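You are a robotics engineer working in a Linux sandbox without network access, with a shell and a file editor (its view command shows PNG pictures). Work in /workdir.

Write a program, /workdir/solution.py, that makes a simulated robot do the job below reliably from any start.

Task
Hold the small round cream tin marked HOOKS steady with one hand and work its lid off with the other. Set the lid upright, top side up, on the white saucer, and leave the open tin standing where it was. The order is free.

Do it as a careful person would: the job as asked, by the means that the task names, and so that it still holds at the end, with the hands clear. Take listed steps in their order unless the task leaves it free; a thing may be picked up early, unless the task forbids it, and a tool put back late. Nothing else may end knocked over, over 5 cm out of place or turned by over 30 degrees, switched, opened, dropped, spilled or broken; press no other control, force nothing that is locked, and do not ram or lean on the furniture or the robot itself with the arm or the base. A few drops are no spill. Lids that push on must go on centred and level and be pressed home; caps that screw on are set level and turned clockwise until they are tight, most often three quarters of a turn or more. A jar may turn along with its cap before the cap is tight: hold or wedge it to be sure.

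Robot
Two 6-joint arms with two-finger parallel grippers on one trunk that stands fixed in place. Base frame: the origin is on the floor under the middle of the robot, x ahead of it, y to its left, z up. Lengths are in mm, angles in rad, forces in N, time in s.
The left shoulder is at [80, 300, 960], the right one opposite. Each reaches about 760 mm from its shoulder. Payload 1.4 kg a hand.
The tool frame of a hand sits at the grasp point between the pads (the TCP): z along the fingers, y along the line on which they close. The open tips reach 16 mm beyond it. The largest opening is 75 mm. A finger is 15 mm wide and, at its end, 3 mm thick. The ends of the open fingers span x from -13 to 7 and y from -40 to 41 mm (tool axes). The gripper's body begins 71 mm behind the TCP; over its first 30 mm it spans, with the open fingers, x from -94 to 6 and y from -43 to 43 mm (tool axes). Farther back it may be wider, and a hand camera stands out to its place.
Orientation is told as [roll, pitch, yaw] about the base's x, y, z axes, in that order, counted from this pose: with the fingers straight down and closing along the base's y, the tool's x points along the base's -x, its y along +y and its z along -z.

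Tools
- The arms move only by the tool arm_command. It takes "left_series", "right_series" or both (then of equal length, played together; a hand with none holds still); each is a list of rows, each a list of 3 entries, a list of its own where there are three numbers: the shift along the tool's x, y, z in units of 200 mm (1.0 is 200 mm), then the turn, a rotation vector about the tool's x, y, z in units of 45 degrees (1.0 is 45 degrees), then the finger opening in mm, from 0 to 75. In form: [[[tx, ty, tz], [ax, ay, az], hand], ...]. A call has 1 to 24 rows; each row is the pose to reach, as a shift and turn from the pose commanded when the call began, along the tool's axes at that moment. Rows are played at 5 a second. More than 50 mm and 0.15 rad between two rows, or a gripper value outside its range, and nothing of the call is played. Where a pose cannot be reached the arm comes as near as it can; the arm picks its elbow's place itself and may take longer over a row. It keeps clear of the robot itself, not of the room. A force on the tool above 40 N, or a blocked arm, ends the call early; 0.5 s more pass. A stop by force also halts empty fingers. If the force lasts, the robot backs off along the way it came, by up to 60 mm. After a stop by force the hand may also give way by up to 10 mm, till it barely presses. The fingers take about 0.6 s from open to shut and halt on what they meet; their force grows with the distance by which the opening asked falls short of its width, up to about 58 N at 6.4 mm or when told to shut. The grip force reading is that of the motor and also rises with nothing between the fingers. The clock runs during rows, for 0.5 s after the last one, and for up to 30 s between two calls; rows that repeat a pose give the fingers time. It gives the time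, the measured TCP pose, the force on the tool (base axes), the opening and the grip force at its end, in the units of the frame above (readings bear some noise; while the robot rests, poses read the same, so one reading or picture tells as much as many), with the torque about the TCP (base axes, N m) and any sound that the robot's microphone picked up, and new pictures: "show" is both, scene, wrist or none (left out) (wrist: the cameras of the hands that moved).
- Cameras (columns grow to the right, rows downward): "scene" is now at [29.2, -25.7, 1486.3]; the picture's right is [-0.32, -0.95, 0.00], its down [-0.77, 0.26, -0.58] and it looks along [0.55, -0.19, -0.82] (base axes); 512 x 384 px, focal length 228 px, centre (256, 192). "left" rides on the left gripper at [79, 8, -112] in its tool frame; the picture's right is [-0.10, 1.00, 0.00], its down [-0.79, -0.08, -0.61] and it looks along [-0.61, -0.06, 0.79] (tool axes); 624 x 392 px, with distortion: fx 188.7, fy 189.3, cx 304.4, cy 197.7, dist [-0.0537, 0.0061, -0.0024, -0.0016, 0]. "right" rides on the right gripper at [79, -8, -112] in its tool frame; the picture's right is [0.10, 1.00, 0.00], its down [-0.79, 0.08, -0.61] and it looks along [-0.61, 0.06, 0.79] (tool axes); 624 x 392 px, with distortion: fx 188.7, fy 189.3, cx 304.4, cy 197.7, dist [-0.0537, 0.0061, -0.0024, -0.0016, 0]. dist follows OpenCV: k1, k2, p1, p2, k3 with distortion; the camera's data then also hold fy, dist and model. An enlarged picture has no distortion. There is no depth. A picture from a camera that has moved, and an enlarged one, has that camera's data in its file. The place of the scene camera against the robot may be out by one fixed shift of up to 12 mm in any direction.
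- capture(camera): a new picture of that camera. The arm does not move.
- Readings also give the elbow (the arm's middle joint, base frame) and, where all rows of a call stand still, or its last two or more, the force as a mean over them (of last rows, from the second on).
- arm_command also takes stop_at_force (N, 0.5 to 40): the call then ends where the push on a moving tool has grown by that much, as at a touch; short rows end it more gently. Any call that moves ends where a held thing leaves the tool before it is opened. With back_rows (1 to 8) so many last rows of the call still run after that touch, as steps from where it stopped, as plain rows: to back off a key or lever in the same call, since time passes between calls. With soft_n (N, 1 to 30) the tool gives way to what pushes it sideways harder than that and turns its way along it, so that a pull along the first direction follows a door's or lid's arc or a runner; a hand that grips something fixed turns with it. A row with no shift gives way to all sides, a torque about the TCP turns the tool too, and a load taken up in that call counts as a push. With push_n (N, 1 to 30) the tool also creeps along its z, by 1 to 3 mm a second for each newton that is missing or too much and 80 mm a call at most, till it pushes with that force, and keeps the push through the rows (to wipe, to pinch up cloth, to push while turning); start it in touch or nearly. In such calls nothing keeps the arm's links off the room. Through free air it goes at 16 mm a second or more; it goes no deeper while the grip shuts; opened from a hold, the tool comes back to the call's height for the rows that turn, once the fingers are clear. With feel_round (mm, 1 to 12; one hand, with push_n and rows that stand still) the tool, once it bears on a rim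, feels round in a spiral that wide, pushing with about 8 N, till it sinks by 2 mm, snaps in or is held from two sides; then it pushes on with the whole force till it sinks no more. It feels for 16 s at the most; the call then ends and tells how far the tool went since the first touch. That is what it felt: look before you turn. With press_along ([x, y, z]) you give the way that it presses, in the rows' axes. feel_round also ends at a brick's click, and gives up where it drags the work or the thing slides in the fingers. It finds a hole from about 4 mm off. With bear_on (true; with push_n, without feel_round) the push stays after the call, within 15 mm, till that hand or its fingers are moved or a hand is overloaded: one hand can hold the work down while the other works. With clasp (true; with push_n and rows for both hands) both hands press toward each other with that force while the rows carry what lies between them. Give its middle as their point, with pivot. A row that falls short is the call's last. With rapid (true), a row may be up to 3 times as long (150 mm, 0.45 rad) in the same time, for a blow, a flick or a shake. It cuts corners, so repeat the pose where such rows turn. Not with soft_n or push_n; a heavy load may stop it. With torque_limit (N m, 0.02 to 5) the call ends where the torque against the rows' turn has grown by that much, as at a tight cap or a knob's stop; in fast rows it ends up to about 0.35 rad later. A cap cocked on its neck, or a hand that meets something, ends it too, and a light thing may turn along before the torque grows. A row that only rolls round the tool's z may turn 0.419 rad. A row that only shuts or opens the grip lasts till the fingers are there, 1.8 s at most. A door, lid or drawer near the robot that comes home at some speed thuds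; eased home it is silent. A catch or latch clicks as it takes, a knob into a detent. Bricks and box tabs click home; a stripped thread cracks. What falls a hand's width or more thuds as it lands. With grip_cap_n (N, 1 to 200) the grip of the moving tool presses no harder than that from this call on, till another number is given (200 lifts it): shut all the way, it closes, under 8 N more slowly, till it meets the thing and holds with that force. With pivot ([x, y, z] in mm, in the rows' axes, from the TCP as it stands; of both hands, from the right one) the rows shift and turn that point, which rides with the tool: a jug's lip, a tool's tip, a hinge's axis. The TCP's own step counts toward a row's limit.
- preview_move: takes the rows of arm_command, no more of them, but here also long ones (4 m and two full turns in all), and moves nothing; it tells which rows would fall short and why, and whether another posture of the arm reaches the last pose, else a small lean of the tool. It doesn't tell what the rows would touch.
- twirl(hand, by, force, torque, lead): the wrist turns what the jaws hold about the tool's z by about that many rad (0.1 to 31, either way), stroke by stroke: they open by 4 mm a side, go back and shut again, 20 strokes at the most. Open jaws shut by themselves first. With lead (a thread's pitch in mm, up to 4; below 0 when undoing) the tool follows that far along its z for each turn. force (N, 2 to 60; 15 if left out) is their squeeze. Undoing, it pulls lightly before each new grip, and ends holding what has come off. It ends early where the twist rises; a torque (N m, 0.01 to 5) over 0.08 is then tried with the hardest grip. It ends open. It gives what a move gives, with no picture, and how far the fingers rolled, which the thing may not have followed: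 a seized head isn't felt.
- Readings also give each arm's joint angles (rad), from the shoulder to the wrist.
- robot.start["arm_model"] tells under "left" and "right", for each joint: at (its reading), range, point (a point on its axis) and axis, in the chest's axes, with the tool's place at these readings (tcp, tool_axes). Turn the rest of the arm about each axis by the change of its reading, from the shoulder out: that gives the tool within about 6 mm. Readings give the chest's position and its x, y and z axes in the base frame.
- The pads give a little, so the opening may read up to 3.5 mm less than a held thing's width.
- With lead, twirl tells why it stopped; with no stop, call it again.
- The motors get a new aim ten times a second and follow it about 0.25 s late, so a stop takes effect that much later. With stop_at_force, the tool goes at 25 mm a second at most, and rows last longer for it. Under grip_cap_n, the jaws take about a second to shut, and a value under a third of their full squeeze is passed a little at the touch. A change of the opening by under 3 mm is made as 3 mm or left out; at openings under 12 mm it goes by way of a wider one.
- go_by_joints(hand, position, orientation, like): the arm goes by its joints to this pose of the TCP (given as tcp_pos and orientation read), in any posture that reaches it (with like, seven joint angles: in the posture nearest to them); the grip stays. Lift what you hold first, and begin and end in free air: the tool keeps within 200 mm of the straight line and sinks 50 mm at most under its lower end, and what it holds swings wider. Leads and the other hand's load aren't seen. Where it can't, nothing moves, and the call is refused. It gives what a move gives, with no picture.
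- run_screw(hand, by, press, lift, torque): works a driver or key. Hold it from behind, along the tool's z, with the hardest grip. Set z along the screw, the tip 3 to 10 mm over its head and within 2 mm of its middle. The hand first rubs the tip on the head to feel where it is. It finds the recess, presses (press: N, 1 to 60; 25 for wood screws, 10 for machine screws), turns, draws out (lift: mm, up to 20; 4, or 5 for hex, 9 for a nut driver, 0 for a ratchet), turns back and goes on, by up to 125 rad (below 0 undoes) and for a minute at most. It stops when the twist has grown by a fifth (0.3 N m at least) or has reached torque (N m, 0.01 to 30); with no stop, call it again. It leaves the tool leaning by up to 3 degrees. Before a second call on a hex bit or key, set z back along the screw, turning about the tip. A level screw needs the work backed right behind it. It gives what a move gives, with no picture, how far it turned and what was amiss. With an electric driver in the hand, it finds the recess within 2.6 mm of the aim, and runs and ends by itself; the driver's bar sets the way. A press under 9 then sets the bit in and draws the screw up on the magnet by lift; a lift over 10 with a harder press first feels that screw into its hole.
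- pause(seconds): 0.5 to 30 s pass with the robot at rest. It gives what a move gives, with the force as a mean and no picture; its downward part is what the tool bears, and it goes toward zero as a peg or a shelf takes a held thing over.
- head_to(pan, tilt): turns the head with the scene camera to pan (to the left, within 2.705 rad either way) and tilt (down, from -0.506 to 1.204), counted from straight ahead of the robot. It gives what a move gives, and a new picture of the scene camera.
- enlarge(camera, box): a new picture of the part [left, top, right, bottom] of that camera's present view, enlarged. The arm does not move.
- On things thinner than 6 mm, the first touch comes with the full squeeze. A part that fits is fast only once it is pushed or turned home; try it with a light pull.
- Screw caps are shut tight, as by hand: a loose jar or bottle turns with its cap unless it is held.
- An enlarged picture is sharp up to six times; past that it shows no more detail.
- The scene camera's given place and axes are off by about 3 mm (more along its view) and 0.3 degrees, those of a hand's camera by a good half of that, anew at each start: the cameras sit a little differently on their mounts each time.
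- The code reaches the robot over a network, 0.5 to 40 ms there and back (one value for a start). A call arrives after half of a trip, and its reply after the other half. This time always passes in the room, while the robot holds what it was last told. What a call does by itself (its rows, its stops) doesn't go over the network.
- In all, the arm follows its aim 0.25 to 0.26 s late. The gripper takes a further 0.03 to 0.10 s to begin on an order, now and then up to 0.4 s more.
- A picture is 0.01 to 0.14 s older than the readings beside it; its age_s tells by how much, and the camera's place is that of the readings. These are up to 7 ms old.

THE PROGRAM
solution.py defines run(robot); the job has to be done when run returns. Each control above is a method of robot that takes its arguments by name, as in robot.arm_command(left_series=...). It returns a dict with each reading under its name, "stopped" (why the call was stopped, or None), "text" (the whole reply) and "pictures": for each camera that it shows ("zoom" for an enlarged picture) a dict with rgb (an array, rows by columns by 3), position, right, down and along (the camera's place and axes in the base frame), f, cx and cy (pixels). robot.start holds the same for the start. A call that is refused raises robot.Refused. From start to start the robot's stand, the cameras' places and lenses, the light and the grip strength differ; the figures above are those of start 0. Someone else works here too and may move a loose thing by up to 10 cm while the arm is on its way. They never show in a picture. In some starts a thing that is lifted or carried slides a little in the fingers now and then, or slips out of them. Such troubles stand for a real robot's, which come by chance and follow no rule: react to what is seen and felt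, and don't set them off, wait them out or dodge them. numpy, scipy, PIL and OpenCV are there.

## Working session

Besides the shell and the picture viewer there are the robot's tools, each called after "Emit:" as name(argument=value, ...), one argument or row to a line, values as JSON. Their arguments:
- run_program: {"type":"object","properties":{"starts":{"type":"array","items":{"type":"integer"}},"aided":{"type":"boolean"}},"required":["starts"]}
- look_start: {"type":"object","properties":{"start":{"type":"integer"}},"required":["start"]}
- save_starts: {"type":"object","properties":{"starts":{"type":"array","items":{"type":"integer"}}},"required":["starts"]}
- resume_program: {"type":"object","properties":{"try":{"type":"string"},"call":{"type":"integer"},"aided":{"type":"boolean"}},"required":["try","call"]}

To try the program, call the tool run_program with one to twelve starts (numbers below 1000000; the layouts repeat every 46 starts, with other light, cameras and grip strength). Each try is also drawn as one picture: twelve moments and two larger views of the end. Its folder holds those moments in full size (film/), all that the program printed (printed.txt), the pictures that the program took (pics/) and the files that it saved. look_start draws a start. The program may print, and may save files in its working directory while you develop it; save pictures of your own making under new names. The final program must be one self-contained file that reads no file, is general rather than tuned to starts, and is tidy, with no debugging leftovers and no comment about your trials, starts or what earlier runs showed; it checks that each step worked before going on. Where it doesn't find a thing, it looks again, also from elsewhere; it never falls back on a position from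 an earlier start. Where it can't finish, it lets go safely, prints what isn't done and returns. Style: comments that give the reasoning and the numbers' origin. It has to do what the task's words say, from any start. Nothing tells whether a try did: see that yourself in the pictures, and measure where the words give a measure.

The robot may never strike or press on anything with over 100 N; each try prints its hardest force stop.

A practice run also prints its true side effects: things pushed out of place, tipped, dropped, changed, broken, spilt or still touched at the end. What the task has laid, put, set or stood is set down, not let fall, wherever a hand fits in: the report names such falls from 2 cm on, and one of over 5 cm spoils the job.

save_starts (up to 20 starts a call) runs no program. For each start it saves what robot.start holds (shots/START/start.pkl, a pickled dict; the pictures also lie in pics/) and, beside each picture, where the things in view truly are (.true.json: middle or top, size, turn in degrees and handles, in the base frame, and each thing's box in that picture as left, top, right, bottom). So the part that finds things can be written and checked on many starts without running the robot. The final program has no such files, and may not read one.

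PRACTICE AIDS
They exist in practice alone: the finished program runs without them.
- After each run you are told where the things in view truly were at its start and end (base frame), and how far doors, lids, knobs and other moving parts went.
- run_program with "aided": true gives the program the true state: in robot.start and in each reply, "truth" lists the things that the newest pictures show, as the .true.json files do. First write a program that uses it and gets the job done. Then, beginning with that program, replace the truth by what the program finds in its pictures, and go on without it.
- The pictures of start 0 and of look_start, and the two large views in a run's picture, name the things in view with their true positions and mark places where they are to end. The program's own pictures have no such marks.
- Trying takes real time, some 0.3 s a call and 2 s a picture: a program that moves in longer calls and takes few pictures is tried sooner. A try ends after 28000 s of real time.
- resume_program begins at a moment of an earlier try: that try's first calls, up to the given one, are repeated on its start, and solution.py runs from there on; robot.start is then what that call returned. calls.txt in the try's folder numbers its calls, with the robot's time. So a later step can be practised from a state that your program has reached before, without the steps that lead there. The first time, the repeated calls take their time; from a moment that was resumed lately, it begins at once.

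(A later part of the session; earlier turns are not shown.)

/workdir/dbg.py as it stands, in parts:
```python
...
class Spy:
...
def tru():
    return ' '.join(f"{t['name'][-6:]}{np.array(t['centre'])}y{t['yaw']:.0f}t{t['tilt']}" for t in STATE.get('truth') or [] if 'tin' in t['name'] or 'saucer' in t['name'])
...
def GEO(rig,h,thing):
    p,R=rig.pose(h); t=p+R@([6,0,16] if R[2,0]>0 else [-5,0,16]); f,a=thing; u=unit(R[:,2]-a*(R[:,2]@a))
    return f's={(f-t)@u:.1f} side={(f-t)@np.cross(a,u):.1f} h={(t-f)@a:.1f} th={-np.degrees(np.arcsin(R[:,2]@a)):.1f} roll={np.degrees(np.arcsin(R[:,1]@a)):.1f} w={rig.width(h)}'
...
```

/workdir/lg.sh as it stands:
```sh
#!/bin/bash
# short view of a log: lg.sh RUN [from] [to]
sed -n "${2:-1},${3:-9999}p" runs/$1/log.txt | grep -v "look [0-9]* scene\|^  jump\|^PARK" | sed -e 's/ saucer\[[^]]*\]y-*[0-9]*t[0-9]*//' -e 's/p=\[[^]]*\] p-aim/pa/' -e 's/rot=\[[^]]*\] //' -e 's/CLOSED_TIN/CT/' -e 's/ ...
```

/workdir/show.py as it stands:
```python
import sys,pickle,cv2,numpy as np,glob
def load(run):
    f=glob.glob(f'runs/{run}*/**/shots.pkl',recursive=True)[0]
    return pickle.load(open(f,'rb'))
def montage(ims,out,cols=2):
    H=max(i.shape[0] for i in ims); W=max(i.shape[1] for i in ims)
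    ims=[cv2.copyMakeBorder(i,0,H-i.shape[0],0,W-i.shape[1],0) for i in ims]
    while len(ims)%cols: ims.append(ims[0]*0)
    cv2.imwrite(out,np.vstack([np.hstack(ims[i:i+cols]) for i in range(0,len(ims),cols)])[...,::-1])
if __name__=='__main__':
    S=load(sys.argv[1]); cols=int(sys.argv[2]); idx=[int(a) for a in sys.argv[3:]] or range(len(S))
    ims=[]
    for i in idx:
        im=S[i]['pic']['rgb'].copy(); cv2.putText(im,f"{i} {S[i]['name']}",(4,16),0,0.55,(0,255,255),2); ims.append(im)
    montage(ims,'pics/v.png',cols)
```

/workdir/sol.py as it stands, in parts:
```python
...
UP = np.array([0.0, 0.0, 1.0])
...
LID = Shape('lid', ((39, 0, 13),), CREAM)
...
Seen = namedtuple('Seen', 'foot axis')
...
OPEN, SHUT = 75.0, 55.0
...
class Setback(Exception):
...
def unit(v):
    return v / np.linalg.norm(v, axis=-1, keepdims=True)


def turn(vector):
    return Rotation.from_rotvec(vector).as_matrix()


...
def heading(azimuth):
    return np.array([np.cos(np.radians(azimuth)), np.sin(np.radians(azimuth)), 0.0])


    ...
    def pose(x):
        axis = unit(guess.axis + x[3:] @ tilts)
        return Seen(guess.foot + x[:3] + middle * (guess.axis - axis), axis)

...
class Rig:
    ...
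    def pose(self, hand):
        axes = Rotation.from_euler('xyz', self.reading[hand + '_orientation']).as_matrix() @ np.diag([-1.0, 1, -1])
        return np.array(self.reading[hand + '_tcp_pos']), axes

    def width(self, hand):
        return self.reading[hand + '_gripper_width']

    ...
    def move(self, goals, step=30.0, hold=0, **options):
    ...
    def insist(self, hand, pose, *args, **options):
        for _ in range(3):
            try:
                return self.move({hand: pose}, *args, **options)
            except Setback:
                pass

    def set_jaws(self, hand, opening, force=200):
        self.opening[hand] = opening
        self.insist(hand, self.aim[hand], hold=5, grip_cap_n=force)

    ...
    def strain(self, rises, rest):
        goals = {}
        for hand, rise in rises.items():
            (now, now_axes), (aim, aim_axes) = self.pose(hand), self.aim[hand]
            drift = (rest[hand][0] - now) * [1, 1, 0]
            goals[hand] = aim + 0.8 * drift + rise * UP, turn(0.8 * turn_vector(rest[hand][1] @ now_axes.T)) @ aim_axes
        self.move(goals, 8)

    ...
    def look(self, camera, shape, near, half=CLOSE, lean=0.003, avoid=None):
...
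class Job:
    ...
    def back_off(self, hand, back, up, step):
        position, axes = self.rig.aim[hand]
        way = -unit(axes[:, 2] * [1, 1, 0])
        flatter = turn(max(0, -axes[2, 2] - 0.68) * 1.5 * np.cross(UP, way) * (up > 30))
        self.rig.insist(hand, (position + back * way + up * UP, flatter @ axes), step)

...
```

```bash
cd /workdir && W=260 ./lg.sh 028_start18 65 170
```

```text
TAKE 77 72.0 [69]
 look 80 right #17 CT [539.7 18.9 868.1] ax[-3.4 -0.2] q=0.80 sc=0.60 s=82.4 side=11.5 h=97.1 th=41.6 roll=3.7 w=75.0 | tin[533. 12. 886.]y-70t0 in lid[533. 12. 908.]y-70t0
 go 82 78.4 n=2 err=[ 0.4 -0.2 2.3] [0.1 0.1 0.2] r pa=[ 0.5 -0.9 -6.1] F=[9.8 1.4 0.2] w=75.0 g=0.0
 look 83 right #18 CT [537.4 21.8 870.9] ax[-3.7 -0.5] q=0.85 sc=0.71 s=62.2 side=2.7 h=69.2 th=40.4 roll=0.0 w=75.0 | tin[533. 12. 886.]y-70t0 in lid[533. 12. 908.]y-70t0
 label 19.4 69
 go 85 80.8 n=2 err=[-1.6 -0.1 -1.5] [-0.2 0.2 0. ] r pa=[-1. -2.9 2.4] F=[-6.4 -2.3 -0.2] w=75.0 g=0.0
 look 86 right #19 CT [536.5 22.1 869.1] ax[-3.8 -0.5] q=0.80 sc=0.72 s=29.7 side=2.8 h=53.3 th=39.9 roll=-0.0 w=75.0 | tin[533. 12. 886.]y-70t0 in lid[533. 12. 908.]y-70t0
 look 89 right #20 CT [535.6 22.9 869.5] ax[-3.9 -0.7] q=0.82 sc=0.60 s=16.2 side=2.0 h=46.6 th=39.8 roll=-0.4 w=75.0 | tin[533. 12. 886.]y-70t0 in lid[533. 11. 908.]y-70t0
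 look 93 right #21 CT [535.2 23.1 869.5] ax[-3.7 -0.8] q=0.77 sc=0.64 s=10.0 side=1.1 h=45.0 th=39.9 roll=-0.4 w=75.0 | tin[533. 11. 886.]y-70t0 in lid[533. 11. 908.]y-70t0
 CLOSE az=70.8 n=7 s=10.0 side=1.1 h=45.0 th=39.9 roll=-0.4 w=75.0
 jaws 94 (55.0, 6) r pa=[ 3. -1.3 7.2] F=[-4.2 -1.8 0.9] w=74.1 g=4.6
 jaws 95 (55.0, 25) r pa=[ 3.1 -1.2 7.1] F=[-4.1 -1. 0.5] w=73.5 g=22.4
 jaws 96 (55.0, 200) r pa=[ 3.1 -1.2 7.1] F=[-4.5 -2.3 1.2] w=73.2 g=48.9
 SQ right CT True 73.2
 look 97 right #22 CT [535.3 23.1 869.5] ax[-3.8 -0.8] q=0.80 sc=0.64 s=10.2 side=1.1 h=45.0 th=39.9 roll=-0.3 w=73.2 | tin[533. 11. 886.]y-70t0 in lid[533. 11. 908.]y-70t0
 held right az=71 s=10.2 side=1.1 h=45.0 th=39.9 roll=-0.3 w=73.2
PULL_LID 97 90.7 []
 mv 98 l pa=[-0.6 1.1 6.6] F=[ 1.5 -0.5 1.1] w=64.5 g=49.3 | r p=[524.4 -2.7 920.3] p-aim=[ 3. -1.7 0.4] rot=[ 0. -0.7 -0.5] F=[-9.9 -3.5 -2. ] w=72.9 g=47.8
 mv 99 l pa=[-0.5 -0.1 13.2] F=[0.3 0.7 5.2] w=64.5 g=49.8 | r p=[524.1 -3.7 921.8] p-aim=[ 2.6 -3.1 -5.1] rot=[-0.7 -0.4 -0.9] F=[ 0.6 0. -2.2] w=72.9 g=47.2
 mv 100 l pa=[-0.5 -1.3 20. ] F=[1. 0.2 5.9] w=64.5 g=49.2 | r p=[524.3 -4.8 922.2] p-aim=[ 2.5 -5.4 -11.7] rot=[-1.4 -0.2 -1.2] F=[ 3.2 2.4 -4.1] w=72.6 g=46.8
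 mv 101 l pa=[-0.6 -3.2 27.5] F=[1.1 1.1 7.3] w=64.5 g=49.6 | r p=[523.8 -5.4 923.3] p-aim=[ 1.8 -8.1 -17.6] rot=[-2.5 0.3 -1.4] F=[-5.1 -1.4 -5.3] w=72.6 g=46.0
 mv 102 l pa=[-0.6 -5. 33.8] F=[0.1 0.4 6.2] w=64.5 g=48.9 | r p=[523.8 -5.3 923.7] p-aim=[ 1.3 -10.5 -24.2] rot=[-3.5 0.8 -1.6] F=[-5.9 -2. -6.5] w=72.6 g=45.4
 mv 103 l pa=[-0.9 -6.8 40.3] F=[-1.1 0.7 9.4] w=64.5 g=49.8 | r p=[523.8 -5.3 924.6] p-aim=[ 0.7 -13. -30.3] rot=[-4.6 1.3 -1.8] F=[-5.5 -2.4 -7.7] w=72.6 g=44.9
 !! 104 96.4 None ['heard: pop']
 mv 104 l pa=[ 1. -8. 45.9] F=[ 1.9 -0.2 12.7] w=64.5 g=50.1 | r p=[524.4 4.2 947.9] p-aim=[ 0.8 -6. -14. ] rot=[-2. 1.1 -1.2] F=[ 4.9 1.8 -0.5] w=72.3 g=44.9
 mv 105 l pa=[-1. -0.1 0.6] F=[ 5.3 -0.8 0. ] w=64.5 g=49.6 | r p=[523.1 -2.7 943.4] p-aim=[-1.4 -0.5 -2.6] rot=[ 0.3 0.5 -0. ] F=[-1.5 -1.1 -1. ] w=72.3 g=45.0
CARRY_TO 105 97.9 [71]
 go 108 101.2 n=3 err=[-0.7 0.7 -1. ] [-0.1 0.3 -0. ] r pa=[-2.6 0.3 -9.8] F=[-3.9 0.4 -1.9] w=72.3 g=45.2
LAY_LID 108 101.2 []
CARRY_TO 108 101.2 [9]
 go 110 104.9 n=2 err=[-0.3 -0.2 -0.4] [0.2 0. 0.1] r pa=[-3.9 1.4 0.1] F=[-3. -0.3 0.2] w=72.3 g=44.7
 look 112 right #23 SAUCER [ 633.2 -198.7 870.9] ax[-3. 1.2] q=0.87 sc=0.62 s=-2.9 side=8.4 h=53.0 th=38.9 roll=1.7 w=72.3 | tin[531. 10. 886.]y-70t1 in lid[ 644. -206. 918.]y-131t2
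SET_DOWN 112 104.9 [9]
CARRY_TO 112 104.9 [9]
 go 114 111.0 n=2 err=[ 0.5 -0.5 0.7] [ 0. -0.2 -0.2] r pa=[-0.4 -0.3 5. ] F=[ 0.1 -0.1 2.3] w=72.3 g=44.4
LOWER 114 111.0 []
 mv 115 r pa=[0.8 0.1 7. ] F=[1.9 1.2 1.7] w=72.3 g=44.7
 mv 116 r pa=[2.8 0.7 9.5] F=[-2.7 0. 1.9] w=72.3 g=45.9
 mv 117 r pa=[ 4.8 1.1 13.3] F=[0.9 0. 2.9] w=72.3 g=45.2
 mv 118 r pa=[ 6.8 1.8 17.2] F=[4.1 0.9 3. ] w=72.3 g=44.7
 mv 119 r pa=[ 9.2 2.6 20.6] F=[-5.2 -2.1 2.4] w=72.3 g=45.2
 jaws 121 (75.0,) r pa=[ 0.5 -0.5 1.6] F=[-0.1 0.1 0.1] w=75.0 g=0.4
 jaws 123 (55.0, 10) r pa=[ 1. -0.6 -6. ] F=[ 4.4 -0.6 0.5] w=74.4 g=12.6
CARRY_TO 123 121.1 [9]
 go 124 122.8 n=1 err=[ 2.1 0.7 -2.4] [ 0.1 0.3 -0. ] r pa=[-2.1 -0.7 2.4] F=[-5.9 -0.4 0. ] w=74.4 g=11.8
LOWER 124 122.8 []
 mv 125 r pa=[-3.7 -1.1 0.9] F=[-4.2 0.4 -0.3] w=74.4 g=11.5
 mv 126 r pa=[-2.1 -0.5 3.8] F=[-8.1 -1.8 0.6] w=74.4 g=12.0
 mv 127 r pa=[ 0.3 -0. 7.5] F=[-1.3 -1.4 3.6] w=74.4 g=12.3
 mv 128 r pa=[ 3.9 0.8 11.3] F=[ 0.6 -0.3 5.1] w=74.4 g=11.8
 jaws 129 (75.0,) r pa=[ 4.1 0.6 12.2] F=[ 0.6 0.7 -0.3] w=74.4 g=11.5
 jaws 130 (55.0,) r pa=[ 4. 0.8 12.2] F=[0.5 0.3 1.1] w=73.5 g=48.5
 jaws 132 (75.0,) r pa=[ 0.2 -0.2 0.1] F=[-0.2 0.3 0.1] w=75.0 g=0.3
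 jaws 134 (55.0, 10) r pa=[ 1. -0.4 -6.1] F=[3.6 0.7 0.2] w=74.4 g=11.3
CARRY_TO 134 136.1 [9]
 go 135 137.9 n=1 err=[ 2.1 -0.2 -2.5] [-0. 0.3 -0.2] r pa=[-2.1 0.2 2.5] F=[-6.1 -1.9 0.6] w=74.4 g=11.8
LOWER 135 137.9 []
 mv 136 r pa=[-2. -0.3 1.1] F=[-9.2 -0.3 -0.4] w=74.4 g=12.1
 mv 137 r pa=[-1.6 -0.4 3.8] F=[-4.4 -0.8 2.5] w=74.4 g=11.7
 mv 138 r pa=[ 0.7 -0.5 8. ] F=[3.7 1.9 1.7] w=74.4 g=11.9
 mv 139 r pa=[ 4. 0.9 11.4] F=[ 3. -0.5 2.6] w=74.4 g=12.1
 mv 140 r pa=[ 7. 1.5 15. ] F=[-3. -0.4 2.6] w=74.4 g=11.7
 jaws 141 (75.0,) r pa=[ 7. 1.5 15. ] F=[-3.2 -0.6 2.1] w=74.4 g=11.5
 jaws 142 (55.0,) r pa=[ 6.8 1.3 15. ] F=[-2.3 -0.2 1.7] w=73.5 g=48.9
 jaws 144 (75.0,) r pa=[0.1 0.2 0.9] F=[0.1 0.4 0.4] w=75.0 g=0.5
 jaws 146 (55.0, 10) r pa=[ 1.8 0.2 -5.9] F=[ 4.6 0.2 -0.2] w=74.4 g=11.6
CARRY_TO 146 151.6 [9]
 go 147 153.4 n=1 err=[ 1.7 0.2 -2.6] [-0.1 0.4 0. ] r pa=[-1.7 -0.2 2.6] F=[-5.5 -1.1 0. ] w=74.4 g=12.3
LOWER 147 153.4 []
 mv 148 r pa=[-2.1 -0.3 1.9] F=[-2.8 -0.3 0.9] w=74.4 g=11.8
 mv 149 r pa=[-1.8 -0.5 3.5] F=[-4. -1.2 1.1] w=74.4 g=12.3
 mv 150 r pa=[-0.2 0.3 7.3] F=[-3.3 -0.4 1.9] w=74.4 g=11.5
 mv 151 r pa=[ 1.4 1.3 11.3] F=[-4.2 0.2 1.9] w=74.4 g=12.1
 mv 152 r pa=[ 4.8 1.1 15.1] F=[-3. 0.2 2.5] w=74.4 g=12.0
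 jaws 153 (75.0,) r pa=[ 4.8 1.5 15. ] F=[-1.5 -0.6 3.7] w=74.4 g=12.2
 jaws 154 (55.0,) r pa=[ 4.8 1.5 15. ] F=[-2. -1.2 2.4] w=73.5 g=47.8
 jaws 156 (75.0,) r pa=[0.3 0.2 1.1] F=[ 0.5 -0.5 0.8] w=75.0 g=0.1
 jaws 158 (55.0, 10) r pa=[ 0.7 0.1 -6.4] F=[4.1 1.1 0. ] w=74.4 g=11.4
 xx set_down the load sticks between the fingers
 xx lay_lid the load sticks between the fingers
 xx open_tin the load sticks between the fingers
LET_GO 158 167.2 []
LOWER 158 167.2 []
 mv 159 r pa=[-0.4 -0.3 -4.4] F=[ 4.1 1.4 -0.6] w=74.4 g=11.6
 mv 160 r pa=[-0.4 0. -0.1] F=[-2. -1.2 1. ] w=74.4 g=11.9
 mv 161 r pa=[-0.2 0.4 3.4] F=[ 2.3 -0.3 2. ] w=74.4 g=12.2
 mv 162 r pa=[ 0.3 -0.3 6.3] F=[-2.9 -1.5 1.8] w=74.4 g=11.9
 mv 163 r pa=[ 1.3 -0.2 9.3] F=[-2.8 0.4 3. ] w=74.4 g=11.8
 mv 164 r pa=[ 3.5 0.5 13.1] F=[-5.7 -0.6 1.7] w=74.4 g=12.6
 mv 165 r pa=[ 5.8 0.8 16.8] F=[-3.9 -0.7 3.2] w=74.4 g=12.1
 mv 166 r pa=[ 8.3 1.1 20.5] F=[-3.3 -0.5 2.4] w=74.4 g=11.5
RELEASE 166 173.1 []
 jaws 168 (75.0,) r pa=[ 0.4 -0.2 1.2] F=[-1.5 0.4 1. ] w=74.4 g=12.1
LOWER 170 179.1 []
 mv 171 l pa=[ 0. -0.8 4. ] F=[ 2.4 -0.2 1.2] w=64.5 g=49.3
 mv 172 l pa=[ 0.6 -1.8 7.6] F=[-6.7 1.1 0.8] w=64.5 g=49.3
 mv 173 l pa=[ 1.7 -2.2 11.3] F=[-4.9 1.2 2.9] w=64.5 g=49.5
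 mv 174 l pa=[ 3. -2.6 15.3] F=[ 2.7 -0.6 5.3] w=64.5 g=49.6
 mv 175 l pa=[ 3.5 -4. 19.2] F=[0.1 1.1 3.6] w=64.5 g=49.6
 mv 176 l pa=[ 5.3 -3.7 23.1] F=[0.7 0.3 5.8] w=64.5 g=49.6
 mv 177 l pa=[ 5.5 -5.2 26.8] F=[ 0.1 -0.3 5.1] w=64.5 g=49.9
RELEASE 177 184.3 []
 jaws 179 (75.0,) l pa=[0.2 0.5 1.6] F=[ 3.6 -1. 1.3] w=74.7 g=0.0
```

```bash
cd /workdir && for s in 2 5 14 17 19 20 21; do echo == $s; n=$(grep -n "^PULL_LID" runs/028_start$s/log.txt | cut -d: -f1); m=$(grep -n "^RELEASE" runs/028_start$s/log.txt | head -1| cut -d: -f1); W=200 ./lg.sh 028_start$s $((n-5)) $m | grep -v "mv .*|" | grep "held\|jaws\|mv\|LOWER" | sed -e 's/g=.*//'; done
```

```text
== 2
 jaws 97 (55.0, 25) r pa=[ 1.4 -1.5 9.2] F=[-0.4 -1.1 2.5] w=72.8 
 jaws 98 (55.0, 200) r pa=[ 1.5 -1.6 9.2] F=[-1.3 -2. 2. ] w=72.2 
 held right az=67 s=11.3 side=-1.2 h=44.9 th=40.2 roll=0.1 w=72.2
LOWER 114 108.9 []
 mv 115 r pa=[-1.4 -1.1 3.4] F=[-3.9 -0.3 2.8] w=71.1 
 mv 116 r pa=[-2. -1.6 3.8] F=[-2.5 0. 1.7] w=71.1 
 mv 117 r pa=[-0.8 -1.5 7.3] F=[-5.1 -1. 1.3] w=71.1 
 mv 118 r pa=[ 2.2 -1.1 10.9] F=[-2.8 -0.7 1.6] w=70.8 
 mv 119 r pa=[ 4.7 -0.6 14.6] F=[-2.2 -0.8 3.5] w=70.8 
 jaws 121 (75.0,) r pa=[ 0.8 -0.3 1.5] F=[2.4 0.6 1.5] w=75.0 
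 jaws 123 (55.0, 10) r pa=[ 1. 0.4 -5.4] F=[ 4.3 -0.1 -0.3] w=53.9 
 jaws 124 (75.0,) r pa=[ 0.9 0.7 -5.4] F=[ 4.4 -0.3 -0.9] w=75.0 
== 5
 jaws 94 (55.0, 25) r pa=[ 1.2 -0.5 -1. ] F=[ 0.5 0.4 -0.2] w=73.8 
 jaws 95 (55.0, 200) r pa=[ 1.1 -0.8 -1.2] F=[-2.2 -0.6 -0.1] w=73.0 
 held right az=70 s=10.2 side=0.2 h=47.1 th=40.1 roll=-0.1 w=73.0
LOWER 112 105.9 []
 mv 113 r pa=[ 0.4 -0.7 3.8] F=[4.8 0.3 0.7] w=72.5 
 mv 114 r pa=[ 1. -0.6 6.3] F=[ 0.1 -0.8 1.8] w=72.5 
 mv 115 r pa=[ 0.1 -0.7 5.6] F=[ 1.4 -0.8 2.1] w=72.5 
 mv 116 r pa=[ 1.1 -1.4 8. ] F=[-8.4 -0.6 2.2] w=72.2 
 mv 117 r pa=[ 2.9 -1. 11.9] F=[-4.2 0.5 1.6] w=72.2 
 mv 118 r pa=[ 5.4 -0.3 15. ] F=[-5. -1.2 2.7] w=72.0 
 mv 119 r pa=[ 7.7 0.2 18.8] F=[-1. 0.2 3.8] w=72.0 
 jaws 121 (75.0,) r pa=[ 0.8 -0.2 1.9] F=[-0.8 -0.9 -0.7] w=75.0 
 jaws 123 (55.0, 10) r pa=[ 0.8 0.6 -3.8] F=[ 3.8 1.3 -0.9] w=54.0 
 jaws 124 (75.0,) r pa=[ 1. 0.2 -3.9] F=[ 2.4 -0.5 -1.4] w=75.0 
== 14
 jaws 95 (55.0, 25) r pa=[ 0.8 -0.7 -0.7] F=[3.6 1.1 1. ] w=72.8 
 jaws 96 (55.0, 200) r pa=[ 0.8 -0.7 -0.7] F=[3.9 0.3 0.1] w=72.5 
 held right az=68 s=10.2 side=-0.8 h=45.6 th=40.3 roll=0.2 w=72.5
LOWER 115 107.8 []
 mv 116 r pa=[ 0.4 -1.3 8.1] F=[-0.3 -0.8 1.7] w=71.0 
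 mv 117 r pa=[ 4. -0.2 10.9] F=[-1. -0.7 3.7] w=71.0 
 mv 118 r pa=[ 7.5 0.5 14.6] F=[ 0.9 -0.1 2.9] w=71.0 
 mv 119 r pa=[10.7 1.8 18.1] F=[ 0.6 -0.6 3.3] w=71.0 
 mv 120 r pa=[14. 2.6 22.3] F=[3.4 0.6 2.7] w=71.0 
 jaws 122 (75.0,) r pa=[0.8 0.2 1.1] F=[ 2.4 -0.9 0.3] w=75.0 
 jaws 124 (55.0, 10) r pa=[-0.3 -0.8 -8.3] F=[ 0.9 -0.7 -1.6] w=54.1 
 jaws 125 (75.0,) r pa=[-0.1 -0.6 -7.5] F=[ 3. 0.5 -0.7] w=75.0 
== 17
 jaws 101 (55.0, 25) r pa=[ 0.5 -1.7 3.5] F=[-2.6 -1.2 0.6] w=72.4 
 jaws 102 (55.0, 200) r pa=[ 0.9 -1.9 3.5] F=[-3.2 -1.8 -0.4] w=72.0 
 held right az=69 s=10.1 side=0.1 h=45.6 th=40.5 roll=0.1 w=72.0
LOWER 119 110.4 []
 mv 120 r pa=[1.3 2. 6.4] F=[-0.4 2. 0.7] w=71.8 
 mv 121 r pa=[2.8 2.3 9.4] F=[-4.2 -0.3 1.7] w=71.8 
 mv 122 r pa=[ 5.2 2.4 13.3] F=[ 0.8 -0.9 2.3] w=71.8 
 mv 123 r pa=[ 7.9 2.2 17. ] F=[0.7 0.6 3. ] w=71.8 
 jaws 125 (75.0,) r pa=[0.6 0.5 0.9] F=[0.3 0.5 0.3] w=75.0 
 jaws 127 (55.0, 10) r pa=[ 2. -0.6 -5.5] F=[ 1.6 -0.6 -0.7] w=54.3 
 jaws 128 (75.0,) r pa=[ 2. -0.5 -5.8] F=[ 3.1 0.9 -0.8] w=75.0 
== 19
 jaws 95 (55.0, 25) r pa=[ 0.1 -2.5 3.4] F=[-6.4 -3. -0.6] w=72.8 
 jaws 96 (55.0, 200) r pa=[ 0.1 -2.6 3.4] F=[-3. -2.4 -0.2] w=72.4 
 held right az=68 s=10.9 side=-0.4 h=44.9 th=40.5 roll=0.1 w=72.4
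LOWER 111 108.9 []
 mv 112 r pa=[-0. -1.5 6.5] F=[-1.8 0.4 1.2] w=71.4 
 mv 113 r pa=[ 2.7 -1.2 10. ] F=[-1.1 0.5 2.4] w=71.4 
 mv 114 r pa=[ 6.1 -0.7 13.2] F=[-5.2 -1.6 2.8] w=71.4 
 mv 115 r pa=[ 9.2 -1.8 16.9] F=[-2.7 -0.4 2.4] w=71.4 
 jaws 117 (75.0,) r pa=[0.5 0.1 0.9] F=[1. 0.5 1.4] w=75.0 
 jaws 119 (55.0, 10) r pa=[ 0.2 -0.7 -5.2] F=[ 2.5 0. -1.4] w=54.0 
 jaws 120 (75.0,) r pa=[ 0.2 -0.7 -5.2] F=[ 2.4 -0.7 -0.5] w=75.0 
== 20
 jaws 98 (55.0, 25) r pa=[-0.3 0.5 -8. ] F=[ 4.5 2.2 -0.5] w=72.2 
 jaws 99 (55.0, 200) r pa=[-0.6 0.4 -7.9] F=[1. 0.6 0.8] w=71.8 
 held right az=68 s=11.9 side=-1.0 h=45.1 th=40.0 roll=0.2 w=71.8
LOWER 114 107.0 []
 mv 115 r pa=[0.9 0. 6.7] F=[-1. -0.1 2. ] w=69.8 
 mv 116 r pa=[ 2.5 0. 10.2] F=[-5. -0.3 1.9] w=69.8 
 mv 117 r pa=[ 5. -0.2 14.3] F=[-0.3 0.1 2.8] w=69.8 
 mv 118 r pa=[ 7. 0.3 17.5] F=[-0.2 0.4 4.3] w=69.8 
 jaws 120 (75.0,) r pa=[ 0.8 -0.3 1.7] F=[ 1.6 -0.3 1.4] w=74.9 
 jaws 122 (55.0, 10) r pa=[-0.2 -0.1 -5.4] F=[ 0.6 0. -1.6] w=53.8 
 jaws 123 (75.0,) r pa=[-0.2 -0. -5.2] F=[ 2. -0.5 -0.8] w=74.9 
== 21
 jaws 94 (55.0, 25) r pa=[ 1.1 -1.3 -0.9] F=[ 0.6 0.1 -0.7] w=72.2 
 jaws 95 (55.0, 200) r pa=[ 1.1 -1.3 -0.9] F=[ 1.2 -0.1 -0.3] w=72.0 
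 held right az=69 s=9.8 side=-0.5 h=45.8 th=40.0 roll=-0.2 w=72.0
LOWER 111 106.9 []
 mv 112 r pa=[-0.2 1.5 5.9] F=[ 0.4 -0.3 1.6] w=71.6 
 mv 113 r pa=[1.3 2.5 8.7] F=[-5.4 -1.5 3. ] w=71.6 
 mv 114 r pa=[ 4.2 2.4 12.4] F=[0.4 0.2 2.1] w=71.6 
 mv 115 r pa=[ 6.7 2.3 16.2] F=[-2.9 -0.4 2.3] w=71.6 
 jaws 117 (75.0,) r pa=[0.6 0.7 1.3] F=[ 2.2 -0.3 -0.1] w=75.0 
 jaws 119 (55.0, 10) r pa=[ 0.5 1.3 -4.3] F=[ 3.6 0.9 -1.4] w=54.0 
 jaws 120 (75.0,) r pa=[ 0.5 1.1 -4.3] F=[ 2.5 1.3 -0.8] w=75.0 
```

```bash
cd /workdir && sed -n 108,126p runs/028_start18/calls.txt | cut -c1-200; ls runs/028_start18 shots/18; grep -n "go 114\|held right\|calib" runs/028_start18/log.txt | cut -c1-250; cat fits.py | head -40
```

```text
108 101.2 s arm_command
109 104.1 s arm_command
110 104.9 s arm_command
111 104.9 s enlarge
112 108.2 s enlarge
113 110.3 s arm_command
114 111.0 s arm_command
115 111.8 s arm_command
116 112.5 s arm_command
117 113.2 s arm_command
118 114.0 s arm_command
119 114.7 s arm_command
120 116.1 s arm_command
121 117.8 s arm_command
122 119.4 s arm_command
123 121.1 s arm_command
124 122.8 s arm_command
125 123.6 s arm_command
126 124.3 s arm_command
runs/028_start18:
calls.txt
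film
film.png
log.txt
pics
printed.txt
shots.pkl
solution.py

shots/18:
pics
start.pkl
4:calib left [ 1.4 -0.2 -0.7]
5:calib right [-1.  -1.8 -2.5]
26:  held right az=24 s=10.9 side=0.9 h=46.8 th=29.4 roll=-0.2 w=72.3
81:  held right az=71 s=10.2 side=1.1 h=45.0 th=39.9 roll=-0.3 w=73.2
100:  go 114 111.0 n=2 err=[ 0.5 -0.5  0.7] [ 0.  -0.2 -0.2] r p=[ 607.1 -203.4  896.4] p-aim=[-0.4 -0.3  5. ] rot=[0.5 0.  0.1] F=[ 0.1 -0.1  2.3] w=72.3 g=44.4
import sys,pickle,glob
from sol import *
from show import montage
import sol
def draw(s,scale=.7,search=False):
    pic=s['search']['pic'] if search else s['pic']; im=pic['rgb'].copy(); sh=getattr(sol,s['name'])
    for g,c in ((s['guess'],(255,0,255)),(s['seen'],(0,255,255))):
        for u in outline(pic,sh,*g)[0]: cv2.circle(im,tuple(np.round(u-.5).astype(int)),1,c,-1)
    return cv2.resize(im,None,fx=scale,fy=scale,interpolation=cv2.INTER_AREA)
if __name__=='__main__':
    S=pickle.load(open(glob.glob(f'runs/{sys.argv[1]}/shots.pkl')[0],'rb')); idx=[int(a) for a in sys.argv[3:]] or range(len(S)); ims=[]
    for i in idx:
        im=draw(S[i],.65 if len(idx)>4 else 1); cv2.putText(im,f"{i} {S[i]['name']} {S[i]['share']:.2f}",(4,14),0,0.5,(0,255,255),1); ims.append(im)
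    montage(ims,'pics/v.png',int(sys.argv[2]))
```

```bash
cd /workdir && cat > mkres.py <<'EOF'
import pickle,sys,numpy as np
s=pickle.load(open(f'shots/{sys.argv[1]}/start.pkl','rb'))
def c(x):
    if isinstance(x,dict): return {k:c(v) for k,v in x.items() if k not in('text','truth')}
    if isinstance(x,np.ndarray): return ('Z',x.shape) if x.ndim==3 else ('A',x.tolist())
    return x
print('START0='+repr(c(s)))
print('''def dec(x):
    if isinstance(x,dict): return {k:dec(v) for k,v in x.items()}
    if isinstance(x,tuple) and x[0]=='Z': return np.zeros(x[1],np.uint8)
    if isinstance(x,tuple) and x[0]=='A': return np.array(x[1])
    return x
START0=dec(START0)''')
EOF
cat > expG.py <<'EOF'
def run(robot):
    spy=Spy(robot); now=robot.start; spy.start=START0
    try:
        job=Job(spy); rig=job.rig; rig.reading=now
        rig.camera_error['right']=np.array([-1,-1.8,-2.5])
        p,R=rig.pose('right'); rig.aim['right']=(p-[-0.4,-0.3,5.],turn(-np.radians([.5,0,.1]))@R); rig.opening['right']=SHUT
        ax=unit(np.array([np.radians(-3),np.radians(1.2),1]))
        u=heading(9); lid=Seen(p+R@[-5,0,16]+10.2*u-3*UP,ax)
        def lk(tag):
            nonlocal lid
            s=rig.look('right',LID,lid,(8,8,8),0.1)
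            if s: lid=s
            print(tag,GEO(rig,'right',lid) if s else None, rig.pose('right')[0],lid.foot,np.degrees(lid.axis[:2]),tru())
        lk('start')
        rest=(p-8*UP,R)
        for i in range(5):
            rig.strain({'right':-4},{'right':rest}); lk(f'low{i}')
        rig.insist('right',rig.pose('right'),6); lk('relax')
        rig.set_jaws('right',OPEN); lk('open')
        job.back_off('right',5,0,5); lk('back')
        rig.set_jaws('right',SHUT); lk('shut')
    except Exception as e: print(traceback.format_exc())
    finally: pickle.dump(SHOTS,open('shots.pkl','wb'))
EOF
python3 mkres.py 18 > res18.py; cat sol.py dbg.py res18.py expG.py > solution.py
```

```text
(no output)
```

Emit:
resume_program(
  try="028_start18",
  call=114,
  aided=true,
)

```text
start 18: the program ran to its end; ended at 123 s after 19 calls; force stops 0; side effects: tin is still touched; tin/cap is still touched; picture: runs/029_start18/film.png
truly, at the start (base frame, mm): tin middle [670.0, 0.0, 886.0], turned -90.0 degrees; pink-rimmed saucer middle [630.0, -200.0, 868.0], turned -90.0 degrees; marker pen middle [780.0, -310.0, 869.0], turned -82.0 degrees; tin lid middle [670.0, 0.0, 908.0], turned -90.0 degrees; contents card middle [805.0, -170.0, 860.0], turned -90.0 degrees; wrapped bundle middle [830.0, 350.0, 888.0], turned -80.0 degrees; rabbit figurine middle [809.0, 471.0, 910.0], turned 160.0 degrees
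truly, at the end (base frame, mm): tin middle [531.0, 10.0, 886.0], turned -70.0 degrees; pink-rimmed saucer middle [630.0, -200.0, 868.0], turned -90.0 degrees; tin lid middle [636.0, -203.0, 876.0], turned -129.0 degrees; contents card middle [805.0, -170.0, 860.0], turned -90.0 degrees; marker pen middle [780.0, -310.0, 869.0], turned -82.0 degrees; rubber stamp middle [790.0, -20.0, 898.0], turned -90.0 degrees; packing tape roll middle [890.0, -320.0, 884.0], turned -90.0 degrees; ink pad middle [875.0, -30.0, 866.0], turned -90.0 degrees; small parcel middle [832.0, 160.0, 905.0], turned -90.0 degrees; hardware pouch middle [850.0, -468.0, 865.0]; wrapped bundle middle [830.0, 350.0, 888.0], turned -80.0 degrees; label printer switch middle [1050.0, -220.0, 959.0], turned to -0.0 degrees (shut 0.0, open 50.0)
truly, parts that move: label dial turns from 0 (shut) to 180 (open) degrees: 0 at the start, 0 to 0 on the way, 0 at the end; label printer switch turns from 0 (shut) to 50 (open) degrees: -0 at the start, -0 to -0 on the way, -0 at the end
start s=11.7 side=1.1 h=3.0 th=40.0 roll=0.2 w=72.3 [ 607.  -203.9  896.4] [ 634.  -198.4  888.1] [-2.8  1.4] tin[531.  10. 886.]y-70t1 in lid[ 632. -204.  884.]y-130t0 saucer[ 630. -200.  868.]y-90t0
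low0 s=11.4 side=0.2 h=3.1 th=39.8 roll=0.4 w=72.3 [ 607.7 -203.1  893.7] [ 634.6 -198.5  885.4] [-2.8  1.5] tin[531.  10. 886.]y-70t1 in lid[ 633. -204.  882.]y-130t0 saucer[ 630. -200.  868.]y-90t0
low1 s=2.3 side=8.1 h=2.4 th=38.5 roll=-2.0 w=72.3 [ 609.6 -203.4  893.1] [ 626.4 -192.6  885.3] [-1.9 -0.6] tin[531.  10. 886.]y-70t1 in lid[ 635. -203.  881.]y-130t1 saucer[ 630. -200.  868.]y-90t0
low2 s=1.8 side=9.4 h=2.8 th=38.0 roll=-2.1 w=72.3 [ 609.8 -202.7  892.4] [ 626.  -190.7  884.3] [-1.6 -0.6] tin[531.  10. 886.]y-70t0 in lid[ 635. -203.  881.]y-130t1 saucer[ 630. -200.  868.]y-90t0
low3 s=1.2 side=9.5 h=2.5 th=37.8 roll=-2.6 w=72.3 [ 610.  -203.6  892.4] [ 625.7 -191.5  884.6] [-1.3 -1.1] tin[531.  10. 886.]y-70t0 in lid[ 635. -203.  881.]y-130t1 saucer[ 630. -200.  868.]y-90t0
low4 s=2.2 side=9.1 h=2.8 th=37.7 roll=-1.9 w=72.3 [ 609.9 -203.5  892. ] [ 626.4 -191.7  883.8] [-1.2 -0.3] tin[531.  10. 886.]y-70t0 in lid[ 635. -203.  881.]y-130t1 saucer[ 630. -200.  868.]y-90t0
relax s=3.3 side=8.1 h=2.8 th=38.1 roll=-2.0 w=72.3 [ 610.5 -203.4  893.3] [ 628.4 -192.5  885.2] [-1.7 -0.4] tin[531.  10. 886.]y-70t0 in lid[ 636. -203.  881.]y-130t1 saucer[ 630. -200.  868.]y-90t0
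open s=-14.7 side=11.3 h=6.6 th=36.1 roll=-0.6 w=75.0 [ 610.6 -203.   893.6] [ 609.9 -191.9  881.3] [-0.1  1.1] tin[531.  10. 886.]y-70t0 in lid[ 636. -203.  875.]y-130t1 saucer[ 630. -200.  868.]y-90t0
back s=-9.3 side=13.9 h=6.7 th=35.7 roll=-1.4 w=75.0 [ 610.5 -203.2  893.8] [ 614.9 -188.4  881.8] [-0.2  0.3] tin[531.  10. 886.]y-70t0 in lid[ 636. -202.  875.]y-130t1 saucer[ 630. -200.  868.]y-90t0
shut s=-12.7 side=12.1 h=6.1 th=36.0 roll=-0.5 w=72.0 [ 610.  -202.6  893.6] [ 611.3 -190.4  881.9] [-0.6  1.1] tin[531.  10. 886.]y-70t0 saucer[ 630. -200.  868.]y-90t0 in lid[ 636. -203.  876.]y-129t3
```

```bash
cd /workdir && python3 fits.py 029_start18 2 0 2 7 9
```

```text
(no output)
```

View /workdir/pics/v.png

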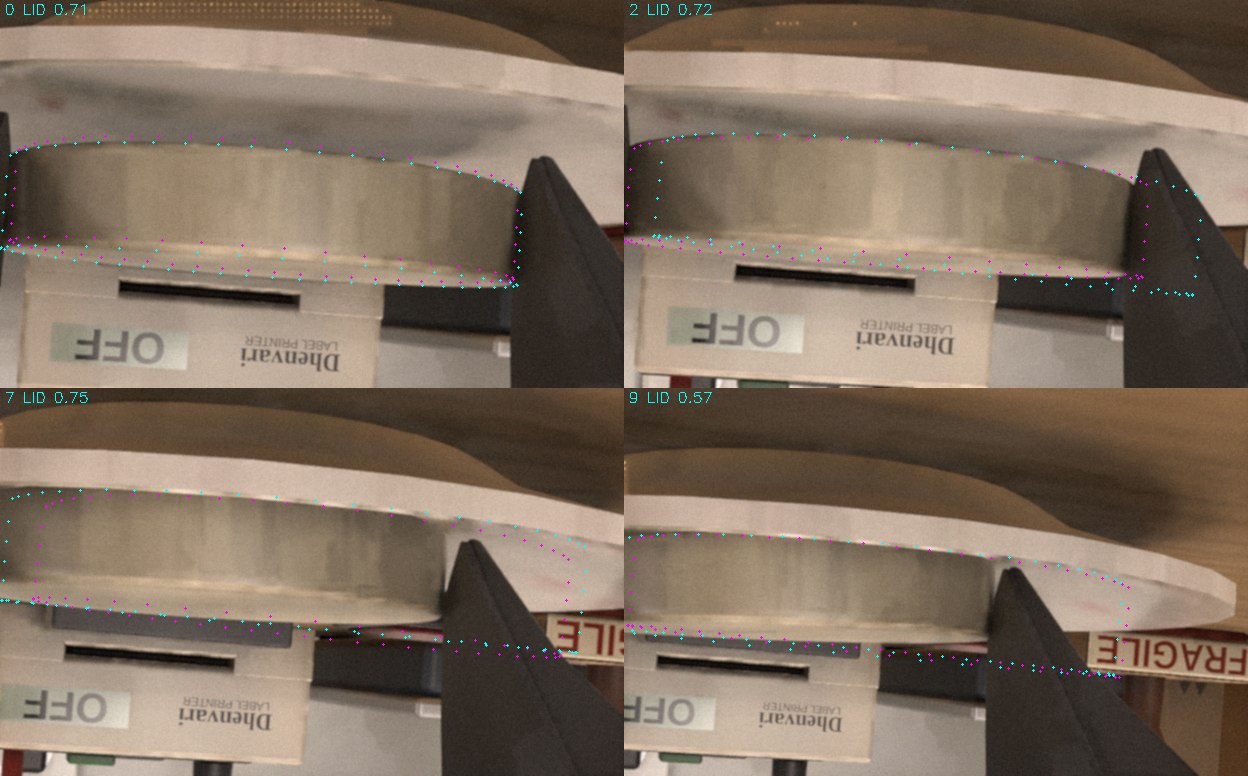

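```bash
cd /workdir && cat > expG.py <<'EOF'
def run(robot):
    spy=Spy(robot); now=robot.start; spy.start=START0
    try:
        job=Job(spy); rig=job.rig; rig.reading=now
        rig.camera_error['right']=np.array([-1,-1.8,-2.5])
        p,R=rig.pose('right'); rig.aim['right']=(p-[0.5,-0.5,1.6],R); rig.opening['right']=OPEN
        ax=unit(np.array([np.radians(-3),np.radians(1.2),1]))
        u=heading(9); lid=Seen(p+R@[-5,0,16]+10.2*u-3*UP,ax)
        def lk(tag):
            rig.look('right',LID,lid,(25,25,8),0.1)
            print(tag,rig.pose('right')[0],tru())
        lk('start')
        for i in range(5):
            job.back_off('right',34/5,16/5,8); lk(f'back{i}')
    except Exception as e: print(traceback.format_exc())
    finally: pickle.dump(SHOTS,open('shots.pkl','wb'))
EOF
cat sol.py dbg.py res18.py expG.py > solution.py
```

```text
(no output)
```

Emit:
resume_program(
  try="028_start18",
  call=121,
  aided=true,
)

```text
start 18: the program ran to its end; ended at 123 s after 11 calls; force stops 0; side effects: tin is still touched; tin/cap is still touched; picture: runs/030_start18/film.png
truly, at the start (base frame, mm): tin middle [670.0, 0.0, 886.0], turned -90.0 degrees; pink-rimmed saucer middle [630.0, -200.0, 868.0], turned -90.0 degrees; marker pen middle [780.0, -310.0, 869.0], turned -82.0 degrees; tin lid middle [670.0, 0.0, 908.0], turned -90.0 degrees; contents card middle [805.0, -170.0, 860.0], turned -90.0 degrees; wrapped bundle middle [830.0, 350.0, 888.0], turned -80.0 degrees; rabbit figurine middle [809.0, 471.0, 910.0], turned 160.0 degrees
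truly, at the end (base frame, mm): tin middle [531.0, 10.0, 886.0], turned -70.0 degrees; tin lid middle [603.0, -208.0, 884.0], turned -130.0 degrees; pink-rimmed saucer middle [630.0, -201.0, 868.0], turned -91.0 degrees; marker pen middle [780.0, -310.0, 869.0], turned -82.0 degrees; contents card middle [805.0, -170.0, 860.0], turned -90.0 degrees; rubber stamp middle [790.0, -20.0, 898.0], turned -90.0 degrees; packing tape roll middle [890.0, -320.0, 884.0], turned -90.0 degrees; small parcel middle [832.0, 160.0, 905.0], turned -90.0 degrees; ink pad middle [875.0, -30.0, 866.0], turned -90.0 degrees; hardware pouch middle [850.0, -468.0, 865.0]; wrapped bundle middle [830.0, 350.0, 888.0], turned -80.0 degrees
truly, parts that move: label printer switch turns from 0 (shut) to 50 (open) degrees: -0 at the start, -0 to -0 on the way, -0 at the end; parcel scale tare key slides from 0 (shut) to 3 (open) mm: -0 at the start, -0 to -0 on the way, -0 at the end
start [ 610.9 -203.4  893.6] tin[531.  10. 886.]y-70t0 in lid[ 636. -203.  876.]y-130t1 saucer[ 630. -200.  868.]y-90t0
back0 [ 608.2 -203.5  894.4] tin[531.  10. 886.]y-70t0 in lid[ 633. -203.  876.]y-130t1 saucer[ 630. -200.  868.]y-90t0
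back1 [ 599.7 -204.1  896. ] tin[531.  10. 886.]y-70t0 in lid[ 625. -204.  877.]y-130t1 saucer[ 630. -201.  868.]y-91t0
back2 [ 591.9 -205.8  897.2] tin[531.  10. 886.]y-70t0 in lid[ 617. -205.  878.]y-130t1 saucer[ 630. -201.  868.]y-91t0
back3 [ 584.8 -207.   899.6] tin[531.  10. 886.]y-70t0 in lid[ 610. -206.  880.]y-130t1 saucer[ 630. -201.  868.]y-91t0
back4 [ 578.  -208.2  903.2] tin[531.  10. 886.]y-70t0 in lid[ 603. -208.  884.]y-130t1 saucer[ 630. -201.  868.]y-91t0
```

```bash
cd /workdir && for d in runs/02[5-8]_start*; do python3 - $d <<'EOF'
import sys,re
L=open(sys.argv[1]+'/log.txt').read().split('\n')
for i,l in enumerate(L):
    if l.startswith('PULL_LID'):
        out=[]
        for m in L[i+1:]:
            if m.startswith(('RELEASE','LET_GO')) or 'jaws' in m: break
            w=re.findall(r'w=([\d.]+)',m)
            if 'pop' in m: out.append('POP')
            elif m.startswith('LOWER'): out.append('LOW')
            elif m.startswith('CARRY'): out.append('|')
            elif w and not 'look' in m: out.append(w[-1][1:])
        lab=[x for x in L[:i] if 'label' in x]
        print(sys.argv[1][5:],L[i-1][13:].replace('side','sd').replace('roll','r'),' '.join(out))
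EOF
done
```

```text
025_start1 az=67 s=8.2 sd=-0.9 h=43.7 th=40.6 r=0.3 w=73.6 3.6 3.4 3.4 3.2 3.2 POP 3.2 3.2 | 3.2 | 3.2 | 3.2 | 3.2 LOW 3.2 3.2 3.2 3.4 3.4
025_start15 az=67 s=8.7 sd=0.2 h=43.5 th=40.8 r=0.4 w=74.0 4.0 4.0 3.8 3.6 POP 2.7 2.5 2.5 | 2.5 | 2.5 | 2.5 | 2.5 LOW 2.5 2.5 2.5 2.5
025_start2 az=67 s=10.1 sd=-1.2 h=44.0 th=40.5 r=0.4 w=72.4 2.2 2.2 1.7 1.7 POP 1.5 1.5 | 1.5 | 9.7 | 9.7 | 9.7 LOW 9.7 9.7 9.7 9.7 9.7 9.7 9.7 9.7 9.7 9.7 9.7 9.7
025_start3 az=62 s=8.0 sd=-0.6 h=43.2 th=40.8 r=0.6 w=73.6 3.6 3.6 3.6 POP 3.6 3.6 3.6 | 3.6 | 3.6 | 3.6 | 3.6 LOW 3.6 3.6 3.6
025_start3 az=62 s=5.1 sd=1.2 h=42.9 th=41.1 r=0.6 w=73.3 2.9 2.9 2.5 2.5 2.5 2.5 | 2.5 | 2.5 | 2.5 | 2.5 LOW 2.5 2.5 2.5 2.5
027_start3 az=68 s=10.9 sd=-0.6 h=45.9 th=40.1 r=0.5 w=72.5 2.5 2.2 2.2 2.2 2.2 POP 2.2 2.2 | 2.2 | 2.2 | 2.2 | 2.2 | 2.2 | 2.2 | 2.2 | 2.2 | 2.2 | 2.2 | 2.2 LOW 2.2 2.2 2.2 2.2
027_start4 az=69 s=10.1 sd=0.9 h=44.9 th=40.3 r=-0.0 w=73.0 2.6 2.6 2.6 2.2 2.2 POP 2.2 2.2 | 2.2 | 2.2 | 2.2 | 2.2 | 2.2 | 2.2 | 2.2 | 2.2 | 2.2 | 2.2 | 2.2 LOW 2.2 2.2 2.2 2.2
027_start5 az=67 s=12.0 sd=0.2 h=46.2 th=40.4 r=0.2 w=72.0 1.8 1.5 1.5 1.5 1.5 1.5 1.2 1.2 1.2 POP 1.2 1.2 | 8.2 | 8.2 | 8.2 | 8.2 | 8.2 | 8.2 | 8.0 |
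028_start14 az=68 s=10.2 sd=-0.8 h=45.6 th=40.3 r=0.2 w=72.5 2.3 1.8 1.5 1.5 1.4 1.2 1.2 1.2 POP 1.0 1.0 | 1.0 | 1.0 | 1.0 LOW 1.0 1.0 1.0 1.0 1.0
028_start17 az=69 s=10.1 sd=0.1 h=45.6 th=40.5 r=0.1 w=72.0 2.0 2.0 1.8 1.8 1.8 1.8 POP 1.8 1.8 | 1.8 | 1.8 | 1.8 LOW 1.8 1.8 1.8 1.8
028_start18 az=71 s=10.2 sd=1.1 h=45.0 th=39.9 r=-0.3 w=73.2 2.9 2.9 2.6 2.6 2.6 2.6 POP 2.3 2.3 | 2.3 | 2.3 | 2.3 LOW 2.3 2.3 2.3 2.3 2.3
028_start19 az=68 s=10.9 sd=-0.4 h=44.9 th=40.5 r=0.1 w=72.4 1.8 1.8 1.6 1.6 POP 1.4 1.4 1.4 | 1.4 | 1.4 | 1.4 LOW 1.4 1.4 1.4 1.4
028_start2 az=67 s=11.3 sd=-1.2 h=44.9 th=40.2 r=0.1 w=72.2 1.7 1.5 1.1 POP 1.1 1.1 1.1 1.1 | 1.1 | 1.1 | 1.1 LOW 1.1 1.1 1.1 0.8 0.8
028_start20 az=68 s=11.9 sd=-1.0 h=45.1 th=40.0 r=0.2 w=71.8 1.4 1.0 1.0 0.2 POP 9.8 9.8 | 9.8 | 9.8 | 9.8 LOW 9.8 9.8 9.8 9.8
028_start21 az=69 s=9.8 sd=-0.5 h=45.8 th=40.0 r=-0.2 w=72.0 2.0 1.6 1.6 1.6 1.6 POP 1.6 1.6 | 1.6 | 1.6 | 1.6 LOW 1.6 1.6 1.6 1.6
028_start5 az=70 s=10.2 sd=0.2 h=47.1 th=40.1 r=-0.1 w=73.0 3.0 2.8 2.8 2.5 2.5 2.5 POP 2.5 2.5 | 2.5 | 2.5 | 2.5 LOW 2.5 2.5 2.5 2.2 2.2 2.0 2.0
```

```bash
cd /workdir && cat > expG.py <<'EOF'
def run(robot):
    spy=Spy(robot); now=robot.start; spy.start=START0
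    try:
        job=Job(spy); rig=job.rig; rig.reading=now; H='right'
        rig.camera_error[H]=np.array([-1,-1.8,-2.5])
        p,R=rig.pose(H); rig.aim[H]=(p-[0.5,-0.5,1.6],R); rig.opening[H]=OPEN
        def lk(tag):
            spy.enlarge(camera=H,box=[150,0,462,196])
            print(tag,rig.pose(H)[0],rig.width(H),rig.reading[H+'_contact_force'],tru()[28:])
        rig.set_jaws(H,SHUT); lk('shut')
        c=p+R@[-5,0,16]
        for k in range(2):
            for deg in (8,14,0):
                T=turn(np.radians(deg)*R[:,1]); rig.move({H:(c+T@(p-c)-3*UP,T@R)},12); lk(f'tilt{deg}')
        rig.set_jaws(H,OPEN); lk('open')
        job.back_off(H,34,16,8); lk('back')
    except Exception as e: print(traceback.format_exc())
EOF
cat sol.py dbg.py res18.py expG.py > solution.py
```

```text
(no output)
```

Emit:
resume_program(
  try="028_start18",
  call=121,
  aided=true,
)

```text
start 18: the program ran to its end; ended at 131 s after 18 calls; force stops 0; side effects: tin is still touched; picture: runs/031_start18/film.png
truly, at the start (base frame, mm): tin middle [670.0, 0.0, 886.0], turned -90.0 degrees; pink-rimmed saucer middle [630.0, -200.0, 868.0], turned -90.0 degrees; marker pen middle [780.0, -310.0, 869.0], turned -82.0 degrees; tin lid middle [670.0, 0.0, 908.0], turned -90.0 degrees; contents card middle [805.0, -170.0, 860.0], turned -90.0 degrees; wrapped bundle middle [830.0, 350.0, 888.0], turned -80.0 degrees; rabbit figurine middle [809.0, 471.0, 910.0], turned 160.0 degrees
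truly, at the end (base frame, mm): tin middle [531.0, 10.0, 886.0], turned -70.0 degrees; pink-rimmed saucer middle [630.0, -200.0, 868.0], turned -90.0 degrees; tin lid middle [644.0, -201.0, 876.0], turned -129.0 degrees; marker pen middle [780.0, -310.0, 869.0], turned -82.0 degrees; contents card middle [805.0, -170.0, 860.0], turned -90.0 degrees; rubber stamp middle [790.0, -20.0, 898.0], turned -90.0 degrees; packing tape roll middle [890.0, -320.0, 884.0], turned -90.0 degrees; small parcel middle [832.0, 160.0, 905.0], turned -90.0 degrees; ink pad middle [875.0, -30.0, 866.0], turned -90.0 degrees; hardware pouch middle [850.0, -468.0, 865.0]; wrapped bundle middle [830.0, 350.0, 888.0], turned -80.0 degrees
truly, parts that move: label printer switch turns from 0 (shut) to 50 (open) degrees: -0 at the start, -0 to -0 on the way, -0 at the end
shut [ 610.8 -203.   893.5] 73.5 [1.3, -0.2, 0.5]  lid[ 636. -203.  875.]y-130t1 saucer[ 630. -200.  868.]y-90t0
tilt8 [ 612.  -203.3  898.4] 73.5 [-6.5, -2.3, 0.3]  lid[ 635. -203.  879.]y-130t6 saucer[ 630. -200.  868.]y-90t0
tilt14 [ 614.3 -202.6  903.1] 73.5 [-10.3, -2.4, -0.5]  lid[ 636. -202.  882.]y-130t12 saucer[ 630. -200.  868.]y-90t0
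tilt0 [ 614.8 -202.2  893.5] 71.7 [4.4, -0.1, 0.5] ucer[ 630. -200.  868.]y-90t0 in lid[ 643. -201.  878.]y-128t6
tilt8 [ 610.3 -203.2  895.5] 71.7 [-7.1, -1.8, -0.6]  lid[ 637. -202.  878.]y-128t5 saucer[ 630. -200.  868.]y-90t0
tilt14 [ 612.9 -202.2  900.7] 71.7 [-11.0, -2.2, -2.1]  lid[ 638. -202.  882.]y-127t10 saucer[ 630. -200.  868.]y-90t0
tilt0 [ 615.2 -202.8  894.8] 71.1 [5.1, 0.6, 0.7] ucer[ 630. -200.  868.]y-90t0 in lid[ 644. -201.  882.]y-129t11
open [ 614.2 -202.4  893.2] 75.0 [2.9, 0.5, 1.1] ucer[ 630. -200.  868.]y-90t0 in lid[ 644. -201.  876.]y-129t3
back [ 578.3 -208.3  901.3] 75.0 [3.1, 0.7, -1.6] ucer[ 630. -200.  868.]y-90t0 in lid[ 644. -201.  876.]y-129t3
```

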